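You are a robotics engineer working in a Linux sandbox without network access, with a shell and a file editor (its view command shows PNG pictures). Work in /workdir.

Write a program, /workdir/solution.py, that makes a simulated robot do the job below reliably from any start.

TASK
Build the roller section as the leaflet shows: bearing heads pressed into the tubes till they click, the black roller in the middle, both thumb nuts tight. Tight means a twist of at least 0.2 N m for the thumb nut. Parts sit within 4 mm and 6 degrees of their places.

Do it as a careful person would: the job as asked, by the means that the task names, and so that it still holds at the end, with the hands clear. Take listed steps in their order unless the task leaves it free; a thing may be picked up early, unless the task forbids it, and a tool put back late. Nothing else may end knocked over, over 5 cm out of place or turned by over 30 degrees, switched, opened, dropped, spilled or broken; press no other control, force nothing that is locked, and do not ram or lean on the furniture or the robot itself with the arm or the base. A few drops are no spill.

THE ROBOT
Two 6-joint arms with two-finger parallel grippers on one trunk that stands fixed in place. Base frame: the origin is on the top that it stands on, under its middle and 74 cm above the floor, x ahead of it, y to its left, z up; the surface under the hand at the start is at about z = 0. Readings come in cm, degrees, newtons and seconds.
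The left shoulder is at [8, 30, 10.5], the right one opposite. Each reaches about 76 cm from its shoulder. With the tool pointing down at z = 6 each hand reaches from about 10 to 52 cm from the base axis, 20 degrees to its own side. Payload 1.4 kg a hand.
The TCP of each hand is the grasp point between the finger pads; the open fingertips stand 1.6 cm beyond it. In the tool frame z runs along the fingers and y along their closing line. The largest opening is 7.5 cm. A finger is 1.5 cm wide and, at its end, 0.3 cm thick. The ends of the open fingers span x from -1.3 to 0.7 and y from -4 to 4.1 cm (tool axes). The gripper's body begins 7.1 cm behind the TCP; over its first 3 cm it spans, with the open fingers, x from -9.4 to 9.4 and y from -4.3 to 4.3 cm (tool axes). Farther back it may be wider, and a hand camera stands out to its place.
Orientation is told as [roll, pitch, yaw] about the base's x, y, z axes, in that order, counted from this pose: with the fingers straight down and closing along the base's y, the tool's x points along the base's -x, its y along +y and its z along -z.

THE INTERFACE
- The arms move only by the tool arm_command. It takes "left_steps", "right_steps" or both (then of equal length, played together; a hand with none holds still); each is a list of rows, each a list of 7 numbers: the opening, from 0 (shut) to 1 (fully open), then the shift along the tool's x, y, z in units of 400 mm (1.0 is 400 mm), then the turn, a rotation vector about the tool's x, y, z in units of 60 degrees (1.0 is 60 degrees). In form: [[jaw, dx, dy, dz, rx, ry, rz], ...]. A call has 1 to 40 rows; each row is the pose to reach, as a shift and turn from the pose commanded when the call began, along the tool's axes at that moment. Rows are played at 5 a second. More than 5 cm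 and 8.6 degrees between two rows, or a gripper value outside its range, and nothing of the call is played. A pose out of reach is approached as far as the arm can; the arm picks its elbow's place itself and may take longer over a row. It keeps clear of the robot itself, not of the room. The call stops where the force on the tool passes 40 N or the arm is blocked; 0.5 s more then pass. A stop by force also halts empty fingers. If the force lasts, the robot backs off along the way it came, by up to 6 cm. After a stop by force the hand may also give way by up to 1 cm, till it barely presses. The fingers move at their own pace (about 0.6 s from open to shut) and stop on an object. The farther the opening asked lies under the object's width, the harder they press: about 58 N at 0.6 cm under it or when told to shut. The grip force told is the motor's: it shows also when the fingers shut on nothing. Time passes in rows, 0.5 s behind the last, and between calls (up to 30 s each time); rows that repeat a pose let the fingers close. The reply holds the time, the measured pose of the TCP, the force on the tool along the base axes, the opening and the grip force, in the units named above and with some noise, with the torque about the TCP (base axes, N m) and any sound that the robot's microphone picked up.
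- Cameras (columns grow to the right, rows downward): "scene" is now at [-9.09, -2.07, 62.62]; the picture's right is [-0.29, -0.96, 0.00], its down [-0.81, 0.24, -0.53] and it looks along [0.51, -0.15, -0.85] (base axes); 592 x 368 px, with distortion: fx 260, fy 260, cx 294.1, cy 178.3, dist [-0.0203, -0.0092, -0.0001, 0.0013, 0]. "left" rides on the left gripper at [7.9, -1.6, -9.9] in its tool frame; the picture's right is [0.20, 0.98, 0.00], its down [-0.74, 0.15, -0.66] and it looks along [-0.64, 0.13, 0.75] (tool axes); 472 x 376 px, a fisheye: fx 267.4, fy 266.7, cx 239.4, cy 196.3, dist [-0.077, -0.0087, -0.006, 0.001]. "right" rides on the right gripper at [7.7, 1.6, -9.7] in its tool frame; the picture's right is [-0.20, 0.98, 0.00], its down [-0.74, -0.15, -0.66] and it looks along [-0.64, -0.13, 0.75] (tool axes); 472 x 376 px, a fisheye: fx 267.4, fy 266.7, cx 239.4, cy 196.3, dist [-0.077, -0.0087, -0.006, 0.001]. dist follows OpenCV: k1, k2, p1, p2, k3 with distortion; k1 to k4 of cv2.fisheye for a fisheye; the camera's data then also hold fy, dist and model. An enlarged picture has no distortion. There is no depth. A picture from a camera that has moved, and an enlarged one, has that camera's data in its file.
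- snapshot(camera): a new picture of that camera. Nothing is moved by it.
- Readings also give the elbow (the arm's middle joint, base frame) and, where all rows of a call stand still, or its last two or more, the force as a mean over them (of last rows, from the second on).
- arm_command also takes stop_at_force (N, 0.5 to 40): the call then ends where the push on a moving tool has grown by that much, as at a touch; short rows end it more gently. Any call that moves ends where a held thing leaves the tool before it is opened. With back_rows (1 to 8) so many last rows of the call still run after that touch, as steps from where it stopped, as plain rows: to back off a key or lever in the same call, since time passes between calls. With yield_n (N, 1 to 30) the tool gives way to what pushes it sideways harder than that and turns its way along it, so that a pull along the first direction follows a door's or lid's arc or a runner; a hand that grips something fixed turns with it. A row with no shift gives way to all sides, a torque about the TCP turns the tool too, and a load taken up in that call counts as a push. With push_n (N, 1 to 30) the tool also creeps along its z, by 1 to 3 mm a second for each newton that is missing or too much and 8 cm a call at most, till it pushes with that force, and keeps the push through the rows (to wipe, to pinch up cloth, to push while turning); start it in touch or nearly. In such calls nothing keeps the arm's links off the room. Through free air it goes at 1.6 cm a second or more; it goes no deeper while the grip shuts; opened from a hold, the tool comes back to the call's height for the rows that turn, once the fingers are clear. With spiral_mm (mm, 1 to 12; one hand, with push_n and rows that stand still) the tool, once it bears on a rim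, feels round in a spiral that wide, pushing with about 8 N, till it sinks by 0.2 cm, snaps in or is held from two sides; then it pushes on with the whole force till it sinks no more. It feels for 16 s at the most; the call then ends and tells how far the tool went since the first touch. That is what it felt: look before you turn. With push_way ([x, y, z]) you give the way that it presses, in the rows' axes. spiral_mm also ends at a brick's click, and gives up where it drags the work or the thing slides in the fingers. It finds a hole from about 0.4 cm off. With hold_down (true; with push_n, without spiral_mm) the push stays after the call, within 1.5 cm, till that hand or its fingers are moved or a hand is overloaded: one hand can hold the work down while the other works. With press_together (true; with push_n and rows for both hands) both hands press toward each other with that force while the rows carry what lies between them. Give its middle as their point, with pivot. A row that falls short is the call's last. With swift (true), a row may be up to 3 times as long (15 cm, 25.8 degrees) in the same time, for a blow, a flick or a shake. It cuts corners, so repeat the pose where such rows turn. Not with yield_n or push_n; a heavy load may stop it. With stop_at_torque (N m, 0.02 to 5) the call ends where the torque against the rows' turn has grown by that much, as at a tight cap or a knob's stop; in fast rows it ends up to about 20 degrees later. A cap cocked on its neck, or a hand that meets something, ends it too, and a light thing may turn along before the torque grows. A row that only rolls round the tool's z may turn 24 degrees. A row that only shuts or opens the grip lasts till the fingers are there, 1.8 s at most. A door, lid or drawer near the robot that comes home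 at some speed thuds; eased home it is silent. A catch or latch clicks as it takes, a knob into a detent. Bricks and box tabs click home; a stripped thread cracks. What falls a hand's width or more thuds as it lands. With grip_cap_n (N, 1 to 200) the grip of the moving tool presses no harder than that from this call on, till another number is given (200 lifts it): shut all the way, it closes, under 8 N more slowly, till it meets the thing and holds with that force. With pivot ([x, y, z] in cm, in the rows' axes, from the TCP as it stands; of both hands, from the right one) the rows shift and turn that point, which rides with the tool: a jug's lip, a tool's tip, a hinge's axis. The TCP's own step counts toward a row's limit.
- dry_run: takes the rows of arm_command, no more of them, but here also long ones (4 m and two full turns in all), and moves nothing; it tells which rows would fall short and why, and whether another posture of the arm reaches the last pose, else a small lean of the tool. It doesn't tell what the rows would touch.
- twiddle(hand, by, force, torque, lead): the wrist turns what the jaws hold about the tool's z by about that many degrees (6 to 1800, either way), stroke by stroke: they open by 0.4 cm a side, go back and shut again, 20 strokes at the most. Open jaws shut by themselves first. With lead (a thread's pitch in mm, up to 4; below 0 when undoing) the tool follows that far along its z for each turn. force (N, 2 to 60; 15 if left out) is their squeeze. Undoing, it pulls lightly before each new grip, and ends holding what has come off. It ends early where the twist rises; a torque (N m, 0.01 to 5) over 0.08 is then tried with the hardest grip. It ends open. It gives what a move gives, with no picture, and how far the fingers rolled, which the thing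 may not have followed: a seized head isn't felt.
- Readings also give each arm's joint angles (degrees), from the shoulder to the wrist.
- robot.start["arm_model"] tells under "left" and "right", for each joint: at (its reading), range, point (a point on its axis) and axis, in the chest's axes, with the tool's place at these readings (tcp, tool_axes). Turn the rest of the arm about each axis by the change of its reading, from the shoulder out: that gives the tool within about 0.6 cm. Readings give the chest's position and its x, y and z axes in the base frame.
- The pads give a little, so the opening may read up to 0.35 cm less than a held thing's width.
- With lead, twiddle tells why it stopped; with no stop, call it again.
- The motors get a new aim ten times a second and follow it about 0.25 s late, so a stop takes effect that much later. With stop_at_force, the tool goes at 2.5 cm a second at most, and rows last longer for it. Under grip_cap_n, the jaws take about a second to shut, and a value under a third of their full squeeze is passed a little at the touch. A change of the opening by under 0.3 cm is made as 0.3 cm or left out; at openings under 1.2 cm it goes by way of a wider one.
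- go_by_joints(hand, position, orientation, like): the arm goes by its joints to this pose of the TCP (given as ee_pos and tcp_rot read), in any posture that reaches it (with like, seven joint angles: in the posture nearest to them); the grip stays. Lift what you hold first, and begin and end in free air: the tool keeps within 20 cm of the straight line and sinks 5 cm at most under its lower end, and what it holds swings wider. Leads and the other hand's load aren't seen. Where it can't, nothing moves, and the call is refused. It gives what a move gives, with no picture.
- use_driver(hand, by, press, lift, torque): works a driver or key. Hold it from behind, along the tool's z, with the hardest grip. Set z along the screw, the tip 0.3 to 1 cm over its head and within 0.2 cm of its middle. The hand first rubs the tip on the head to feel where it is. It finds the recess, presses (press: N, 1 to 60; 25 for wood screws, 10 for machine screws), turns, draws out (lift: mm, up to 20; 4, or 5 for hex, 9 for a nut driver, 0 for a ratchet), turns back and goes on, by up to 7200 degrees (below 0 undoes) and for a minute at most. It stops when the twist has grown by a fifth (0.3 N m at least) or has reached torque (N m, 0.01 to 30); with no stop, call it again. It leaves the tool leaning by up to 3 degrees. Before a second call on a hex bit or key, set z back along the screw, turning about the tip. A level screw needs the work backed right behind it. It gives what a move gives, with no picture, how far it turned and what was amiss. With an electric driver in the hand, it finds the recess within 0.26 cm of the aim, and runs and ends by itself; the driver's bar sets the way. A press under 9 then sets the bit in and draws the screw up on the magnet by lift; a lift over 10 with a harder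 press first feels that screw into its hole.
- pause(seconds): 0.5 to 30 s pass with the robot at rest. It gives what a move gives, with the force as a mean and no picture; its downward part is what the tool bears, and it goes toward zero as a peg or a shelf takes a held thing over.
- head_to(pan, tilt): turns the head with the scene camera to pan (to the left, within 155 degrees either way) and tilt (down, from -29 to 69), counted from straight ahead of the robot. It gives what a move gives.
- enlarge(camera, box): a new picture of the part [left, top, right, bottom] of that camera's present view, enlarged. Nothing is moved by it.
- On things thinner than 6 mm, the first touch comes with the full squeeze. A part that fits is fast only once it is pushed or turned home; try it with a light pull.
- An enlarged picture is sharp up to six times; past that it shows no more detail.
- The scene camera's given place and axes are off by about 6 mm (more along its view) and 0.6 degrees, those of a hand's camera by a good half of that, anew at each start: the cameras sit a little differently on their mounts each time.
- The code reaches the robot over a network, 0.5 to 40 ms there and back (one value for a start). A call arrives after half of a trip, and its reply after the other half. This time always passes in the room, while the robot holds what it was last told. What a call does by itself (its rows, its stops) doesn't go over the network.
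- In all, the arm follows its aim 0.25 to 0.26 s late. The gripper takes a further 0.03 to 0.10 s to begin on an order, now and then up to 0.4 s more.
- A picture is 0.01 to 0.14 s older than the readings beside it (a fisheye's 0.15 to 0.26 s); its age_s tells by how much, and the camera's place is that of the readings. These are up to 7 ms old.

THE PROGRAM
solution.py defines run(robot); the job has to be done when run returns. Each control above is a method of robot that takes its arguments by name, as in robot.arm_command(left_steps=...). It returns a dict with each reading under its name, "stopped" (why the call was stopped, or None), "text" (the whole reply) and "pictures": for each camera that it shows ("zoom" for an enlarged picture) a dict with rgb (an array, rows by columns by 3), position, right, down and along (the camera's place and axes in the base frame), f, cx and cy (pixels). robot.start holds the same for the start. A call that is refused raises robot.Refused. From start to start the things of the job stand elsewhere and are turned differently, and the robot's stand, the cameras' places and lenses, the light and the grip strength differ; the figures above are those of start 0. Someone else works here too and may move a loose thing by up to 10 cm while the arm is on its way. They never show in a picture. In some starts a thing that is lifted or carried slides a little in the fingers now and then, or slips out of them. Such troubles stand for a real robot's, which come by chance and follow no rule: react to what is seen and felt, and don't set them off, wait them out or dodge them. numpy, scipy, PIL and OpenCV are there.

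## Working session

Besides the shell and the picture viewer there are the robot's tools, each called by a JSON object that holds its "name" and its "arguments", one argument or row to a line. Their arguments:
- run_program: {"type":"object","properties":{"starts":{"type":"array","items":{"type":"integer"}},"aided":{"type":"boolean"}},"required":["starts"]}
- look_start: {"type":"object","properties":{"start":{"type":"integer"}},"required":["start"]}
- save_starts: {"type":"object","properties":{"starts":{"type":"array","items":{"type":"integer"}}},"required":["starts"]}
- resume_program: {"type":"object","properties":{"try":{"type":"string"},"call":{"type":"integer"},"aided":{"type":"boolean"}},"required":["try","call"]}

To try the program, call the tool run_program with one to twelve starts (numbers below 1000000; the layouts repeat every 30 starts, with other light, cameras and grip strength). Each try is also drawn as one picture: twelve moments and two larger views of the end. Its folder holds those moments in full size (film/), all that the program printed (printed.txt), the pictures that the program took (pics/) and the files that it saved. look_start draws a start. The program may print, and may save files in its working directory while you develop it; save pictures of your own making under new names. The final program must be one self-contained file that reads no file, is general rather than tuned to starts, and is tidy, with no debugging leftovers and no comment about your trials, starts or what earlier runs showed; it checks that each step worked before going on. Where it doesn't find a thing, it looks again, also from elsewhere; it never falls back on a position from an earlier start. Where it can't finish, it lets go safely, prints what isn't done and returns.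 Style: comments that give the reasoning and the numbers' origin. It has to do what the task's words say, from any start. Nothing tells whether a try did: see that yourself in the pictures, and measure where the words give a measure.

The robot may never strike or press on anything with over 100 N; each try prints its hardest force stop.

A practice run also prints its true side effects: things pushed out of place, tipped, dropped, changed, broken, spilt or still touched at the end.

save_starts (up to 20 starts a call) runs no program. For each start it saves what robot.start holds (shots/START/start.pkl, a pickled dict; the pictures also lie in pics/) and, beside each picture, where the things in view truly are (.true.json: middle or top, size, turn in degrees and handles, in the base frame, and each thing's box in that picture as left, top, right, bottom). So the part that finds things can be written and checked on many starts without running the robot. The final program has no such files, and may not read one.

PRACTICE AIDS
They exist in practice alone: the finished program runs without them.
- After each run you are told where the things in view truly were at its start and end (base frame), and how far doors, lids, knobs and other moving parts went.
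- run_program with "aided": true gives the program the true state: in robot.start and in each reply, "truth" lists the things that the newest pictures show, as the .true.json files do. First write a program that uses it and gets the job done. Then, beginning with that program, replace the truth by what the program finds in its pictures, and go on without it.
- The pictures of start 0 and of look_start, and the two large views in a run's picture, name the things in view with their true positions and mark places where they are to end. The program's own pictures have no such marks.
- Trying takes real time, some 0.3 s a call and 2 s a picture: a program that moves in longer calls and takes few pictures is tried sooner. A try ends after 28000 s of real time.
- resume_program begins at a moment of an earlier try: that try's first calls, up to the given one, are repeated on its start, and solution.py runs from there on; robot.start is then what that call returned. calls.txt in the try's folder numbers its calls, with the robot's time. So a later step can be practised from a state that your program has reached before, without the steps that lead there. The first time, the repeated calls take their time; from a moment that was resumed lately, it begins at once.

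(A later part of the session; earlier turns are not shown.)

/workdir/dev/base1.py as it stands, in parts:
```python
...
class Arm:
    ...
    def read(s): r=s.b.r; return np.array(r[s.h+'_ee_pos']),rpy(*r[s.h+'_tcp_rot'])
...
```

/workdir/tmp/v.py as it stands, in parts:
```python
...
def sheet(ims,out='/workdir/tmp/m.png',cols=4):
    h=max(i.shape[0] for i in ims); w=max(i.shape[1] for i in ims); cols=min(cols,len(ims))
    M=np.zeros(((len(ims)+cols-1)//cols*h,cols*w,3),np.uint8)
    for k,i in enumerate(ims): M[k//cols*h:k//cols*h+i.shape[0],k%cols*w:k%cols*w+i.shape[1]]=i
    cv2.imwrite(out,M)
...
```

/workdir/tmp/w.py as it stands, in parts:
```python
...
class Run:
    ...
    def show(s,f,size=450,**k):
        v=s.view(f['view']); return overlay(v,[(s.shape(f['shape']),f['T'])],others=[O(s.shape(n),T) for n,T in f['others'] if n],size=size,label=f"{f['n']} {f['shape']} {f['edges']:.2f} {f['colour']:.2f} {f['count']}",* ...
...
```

```bash
cd /workdir; cat > tmp/g4.py <<'E'
exec(open('/workdir/tmp/w.py').read())
R=Run('019_start0'); best={}
for f in R.fits:
    if f['shape'][:2] in('ST','BL') and f['n'] in (85,92,109,147,174,186,235,288,303): best[f['n']]=f
sheet([R.show(f,size=530) for f in best.values()],cols=3)
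E
OMP_NUM_THREADS=1 python tmp/g4.py; cat tmp/v.py | head -50
```

```text
import sys,pickle,json,time,glob
for f in ('p0_head','p1_geo','p2_shapes','p3_vision','p4_kin','p5_find'): exec(open(f'/workdir/src/{f}.py').read())
np.set_printoptions(precision=2,suppress=True,linewidth=200)
def overlay(view,items,crop=True,k=None,others=(),size=470,label=''):
    im=view.rgb[...,::-1].copy()
    pts=[]
    for shape,T in items:
        p,n=view.edges(shape,T,[o for o in others if o.T is not T])
        if len(p)==0: continue
        uv=view.project(T,p); noise=np.hypot(.4,.015*view.scale(T)); m=view.offsets(uv,n,4*noise); pts.append((uv,n,abs(m)<2*noise))
    lo=np.zeros(2,int); hi=view.lens.size
    if crop and pts:
        a=np.vstack([p[0] for p in pts]); c=(a.min(0)+a.max(0))/2; h=(a.max(0)-a.min(0)).max()*.56+4
        lo=np.maximum(c-h,0).astype(int); hi=np.minimum(c+h,hi).astype(int)
    im=im[lo[1]:hi[1],lo[0]:hi[0]]
    k=k or size/max(im.shape[:2])
    im=cv2.resize(im,None,fx=k,fy=k,interpolation=cv2.INTER_CUBIC)
    for uv,n,ok in pts:
        for p,o in zip(uv,ok):
            q=((p-lo+.5)*k-.5)*16
            cv2.circle(im,(int(q[0]),int(q[1])),12,(0,255,0) if o else (0,0,255),-1,cv2.LINE_AA,4)
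    cv2.putText(im,label,(3,12),0,.42,(255,0,255),1)
    return im
def sheet(ims,out='/workdir/tmp/m.png',cols=4):
    h=max(i.shape[0] for i in ims); w=max(i.shape[1] for i in ims); cols=min(cols,len(ims))
    M=np.zeros(((len(ims)+cols-1)//cols*h,cols*w,3),np.uint8)
    for k,i in enumerate(ims): M[k//cols*h:k//cols*h+i.shape[0],k%cols*w:k%cols*w+i.shape[1]]=i
    cv2.imwrite(out,M)
def log(run): return pickle.load(open(glob.glob(f'/workdir/runs/{run}*/log.pkl')[0],'rb'))
def pics(run,cam=None): return [(k,list(r['pictures'].values())[0],r) for n,k,r in log(run) if n in('snapshot','enlarge') and cam in (None,k['camera'])]
def qread(ch,r,h): return ch.backward(ch.tool_reading(r,h))
def drawballs(v,B,im=None):
    im=v.rgb[...,::-1].copy() if im is None else im
    for b in B:
        X_=carry(inverse(v.T),b[None,:3])[0]
        if X_[2]<b[3]+.3: continue
        u=v.lens.pixels(X_); r=b[3]/norm(X_)*v.lens.focal[0]
        cv2.circle(im,(int(u[0]),int(u[1])),int(r+.5),(0,255,255),1)
    return im
def handview(ch,p,r,h):
    r=r['_read']; T=camera_pose(p); q=qread(ch,r,h); B=ch.balls(q,r[h+'_grip_width'])
    return View(p,T,B)
def refine(build,par,free,obs,iters=4,cov=spread(.3,.6)):
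    """obs: list of [view,T]; build(par)->Shape"""
    for it in range(iters):
        sh=build(par); H=np.eye(len(free))/.3**2; g=np.zeros(len(free)); sc=[]
        shs=[build(dict(par,**{k:par[k]+1e-4})) for k in free]
        for o in obs:
            v=o[0]; s=fit(v,sh,o[1],cov,search=it==0); o[1]=T=s.T; sc.append(s.edges)
            eye=(inverse(T)@v.T)[:3,3]
```

View /workdir/tmp/m.png

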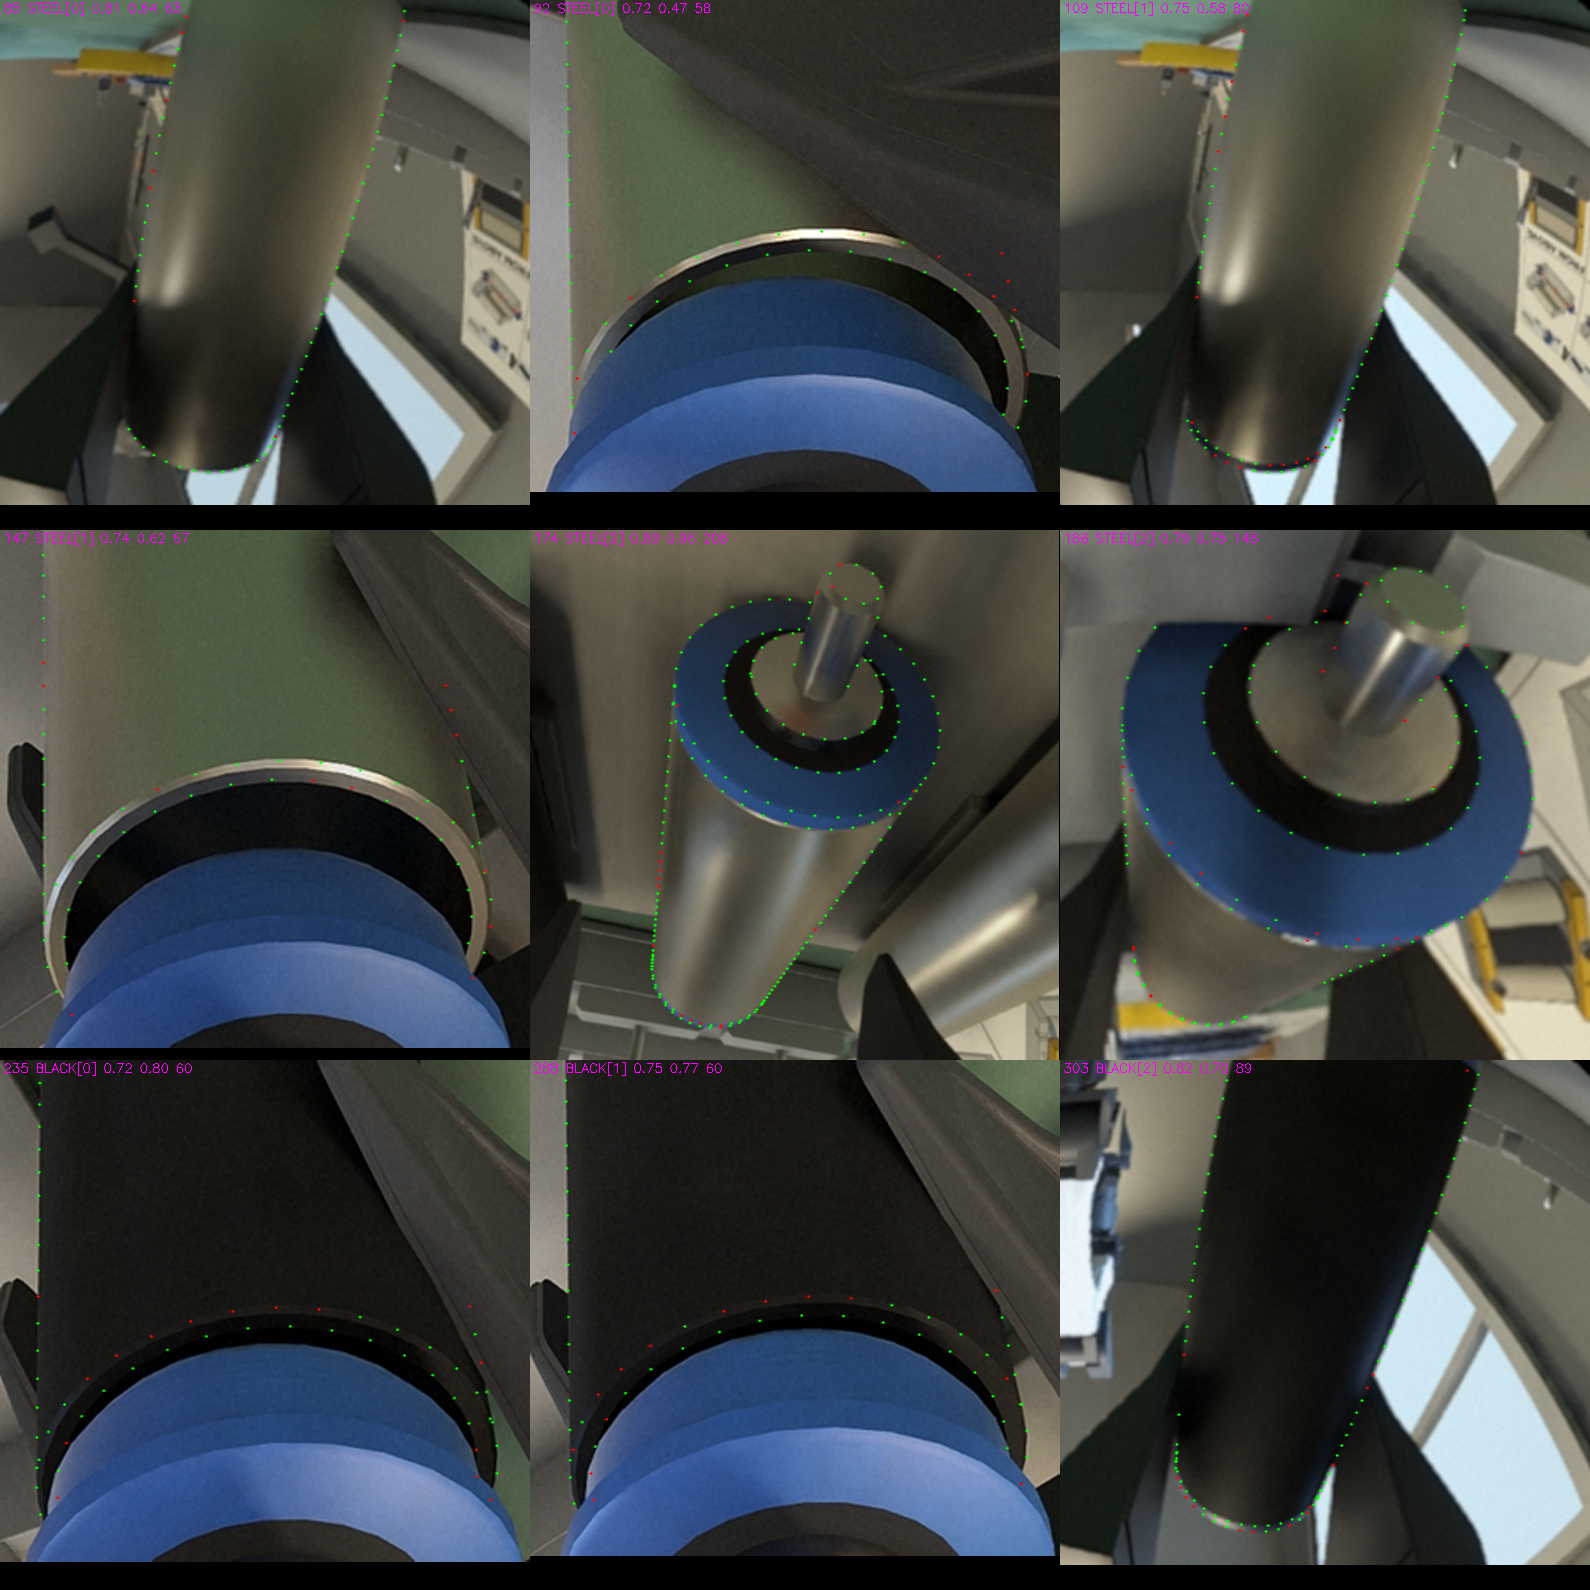

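```bash
cd /workdir; grep -A2 "hover left" runs/019_start0/out.txt | grep -v "  >" | grep "hover\|settle" | cut -c1-100| head -30; grep -v "  >" runs/019_start0/out.txt | grep -A3 "hover left" | grep settle | head -12; tail -22 runs/019_start6/out.txt | cut -c1-150 | head -12; cat tmp/g1.py; cat tmp/f3.py
```

```text
[82|169] hover left steel tube 0.48 [24.  -7.   6.5]
[85|180]    settle 0.40 [ 0.02 -0.14 -0.67]
[109|217] hover left steel tube 5.50 [38.22 14.24  3.73]
[112|228]    settle 0.75 [ 0.17 -0.23 -1.76]
[137|269] hover left steel tube 0.70 [24.   -7.    8.95]
[140|278]    settle 0.50 [ 0.15 -0.13 -0.4 ]
[161|314] hover left steel tube 2.91 [38.22 14.24  3.73]
[164|326]    settle 0.73 [ 0.19 -0.18 -1.73]
[183|355] hover left steel tube 0.95 [47.03 -7.28  4.  ]
[224|419] hover left black tube 0.84 [24.  -7.   6.5]
[227|429]    settle 0.48 [ 0.22 -0.29 -0.19]
[250|466] hover left black tube 5.08 [38.22 14.24  3.73]
[253|478]    settle 0.76 [ 0.28 -0.15 -1.74]
[277|519] hover left black tube 0.74 [24.   -7.    8.95]
[280|529]    settle 0.48 [-0.05 -0.25 -0.1 ]
[303|567] hover left black tube 4.14 [39.49 -6.94  3.86]
[85|180]    settle 0.40 [ 0.02 -0.14 -0.67]
[86|181]    settle 0.51 [ 0.1  -0.28  0.63]
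[112|228]    settle 0.75 [ 0.17 -0.23 -1.76]
[113|229]    settle 0.55 [ 0.45 -0.26  0.38]
[140|278]    settle 0.50 [ 0.15 -0.13 -0.4 ]
[141|279]    settle 0.52 [ 0.17 -0.16  0.58]
[164|326]    settle 0.73 [ 0.19 -0.18 -1.73]
[165|327]    settle 0.41 [ 0.3  -0.2   0.41]
[187|363]    settle 0.44 [ 0.29 -0.15  0.72]
[227|429]    settle 0.48 [ 0.22 -0.29 -0.19]
[228|430]    settle 0.55 [ 0.18 -0.24  0.75]
[253|478]    settle 0.76 [ 0.28 -0.15 -1.74]
  File "solution.py", line 1481, in lower
    T = self.hover(arm, goal)
  File "solution.py", line 1476, in hover
    self.travel(arm, shifted(T, goal.lift * Z) @ inverse(arm.grip))
    ~~~~~~~~~~~^^^^^^^^^^^^^^^^^^^^^^^^^^^^^^^^^^^^^^^^^^^^^^^^^^^^
  File "solution.py", line 1468, in travel
    arm.travel(q)
    ~~~~~~~~~~^^^
  File "solution.py", line 1105, in travel
    self.follow(self.route(goal, margin), .7 if self.held else 1.)
                ~~~~~~~~~~^^^^^^^^^^^^^^
  File "solution.py", line 1099, in route
src=open('/workdir/tmp/fake.py').read(); exec(src[:src.index('for s in map(int')])
VERB=False
_route=Arm.route
def route(s,goal,margin=2.):
    try: return _route(s,goal,margin)
    except Setback:
        ob=c.obstacles(s); load=(s.held.shape,s.grip) if s.held else (None,None); ends=np.array([s.q(),goal]); print(ends/DEG,s.true.forward(ends)[:,:3,3],c.other(s).tool()[:3,3],'bare',s.room(ends,[],None,*load))
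        for o in ob:
            r=s.room(ends,[o],None,*load,top=False)
            if r.min()<2.5: print('  ',getattr(o,'name','cloud'),np.mean(o.bounds(),0),r)
        raise
Arm.route=route
for s in map(int,sys.argv[1:]):
    c=build(s)
    try: c.make_roller(0); print('ok')
    except Setback as e: print(e)
exec(open('/workdir/tmp/w.py').read())
print({k.name:len(k.grasps.poses) for k in KINDS.values()})
ims=[]
for i in sys.argv[2:]:
    name=SURVEYS[int(i)]; (s,v),=surveys([name]); R=Run(name); c=R.cell(); c.survey=lambda:v; t=time.time(); print('==',s)
    c.inventory(); print(time.time()-t,[len(k.balls) for k in c.clutter]); im=drawballs(v,np.vstack([k.balls for k in c.clutter]))
    for th in c.things:
        for p in v.project(th.T,th.shape.skin if th.shape is LEAFLET else v.edges(th.shape,th.T)[0]): cv2.circle(im,(int(p[0]),int(p[1])),2,(255,0,255),-1)
    for p in v.project(pose(),c.bare[c.bare[:,3]>4,:3]): cv2.circle(im,(int(p[0]),int(p[1])),3,(255,255,255),-1)
    ims.append(cv2.resize(im,None,fx=.42,fy=.42,interpolation=cv2.INTER_AREA))
    pickle.dump(dict(things=[(next((k for k,x in dict(globals(),S0=STEEL[0],B0=BLACK[0]).items() if x is t.shape and k not in('shape','solid'))),t.T) for t in c.things],clutter=[k.balls for k in c.clutter],bare=c.bare),open(f'/workdir/tmp/inv{s}.pkl','wb'))
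sheet(ims,cols=1,out=f'/workdir/tmp/m{sys.argv[1]}.png')
print(c.left.true.limits/DEG)
```

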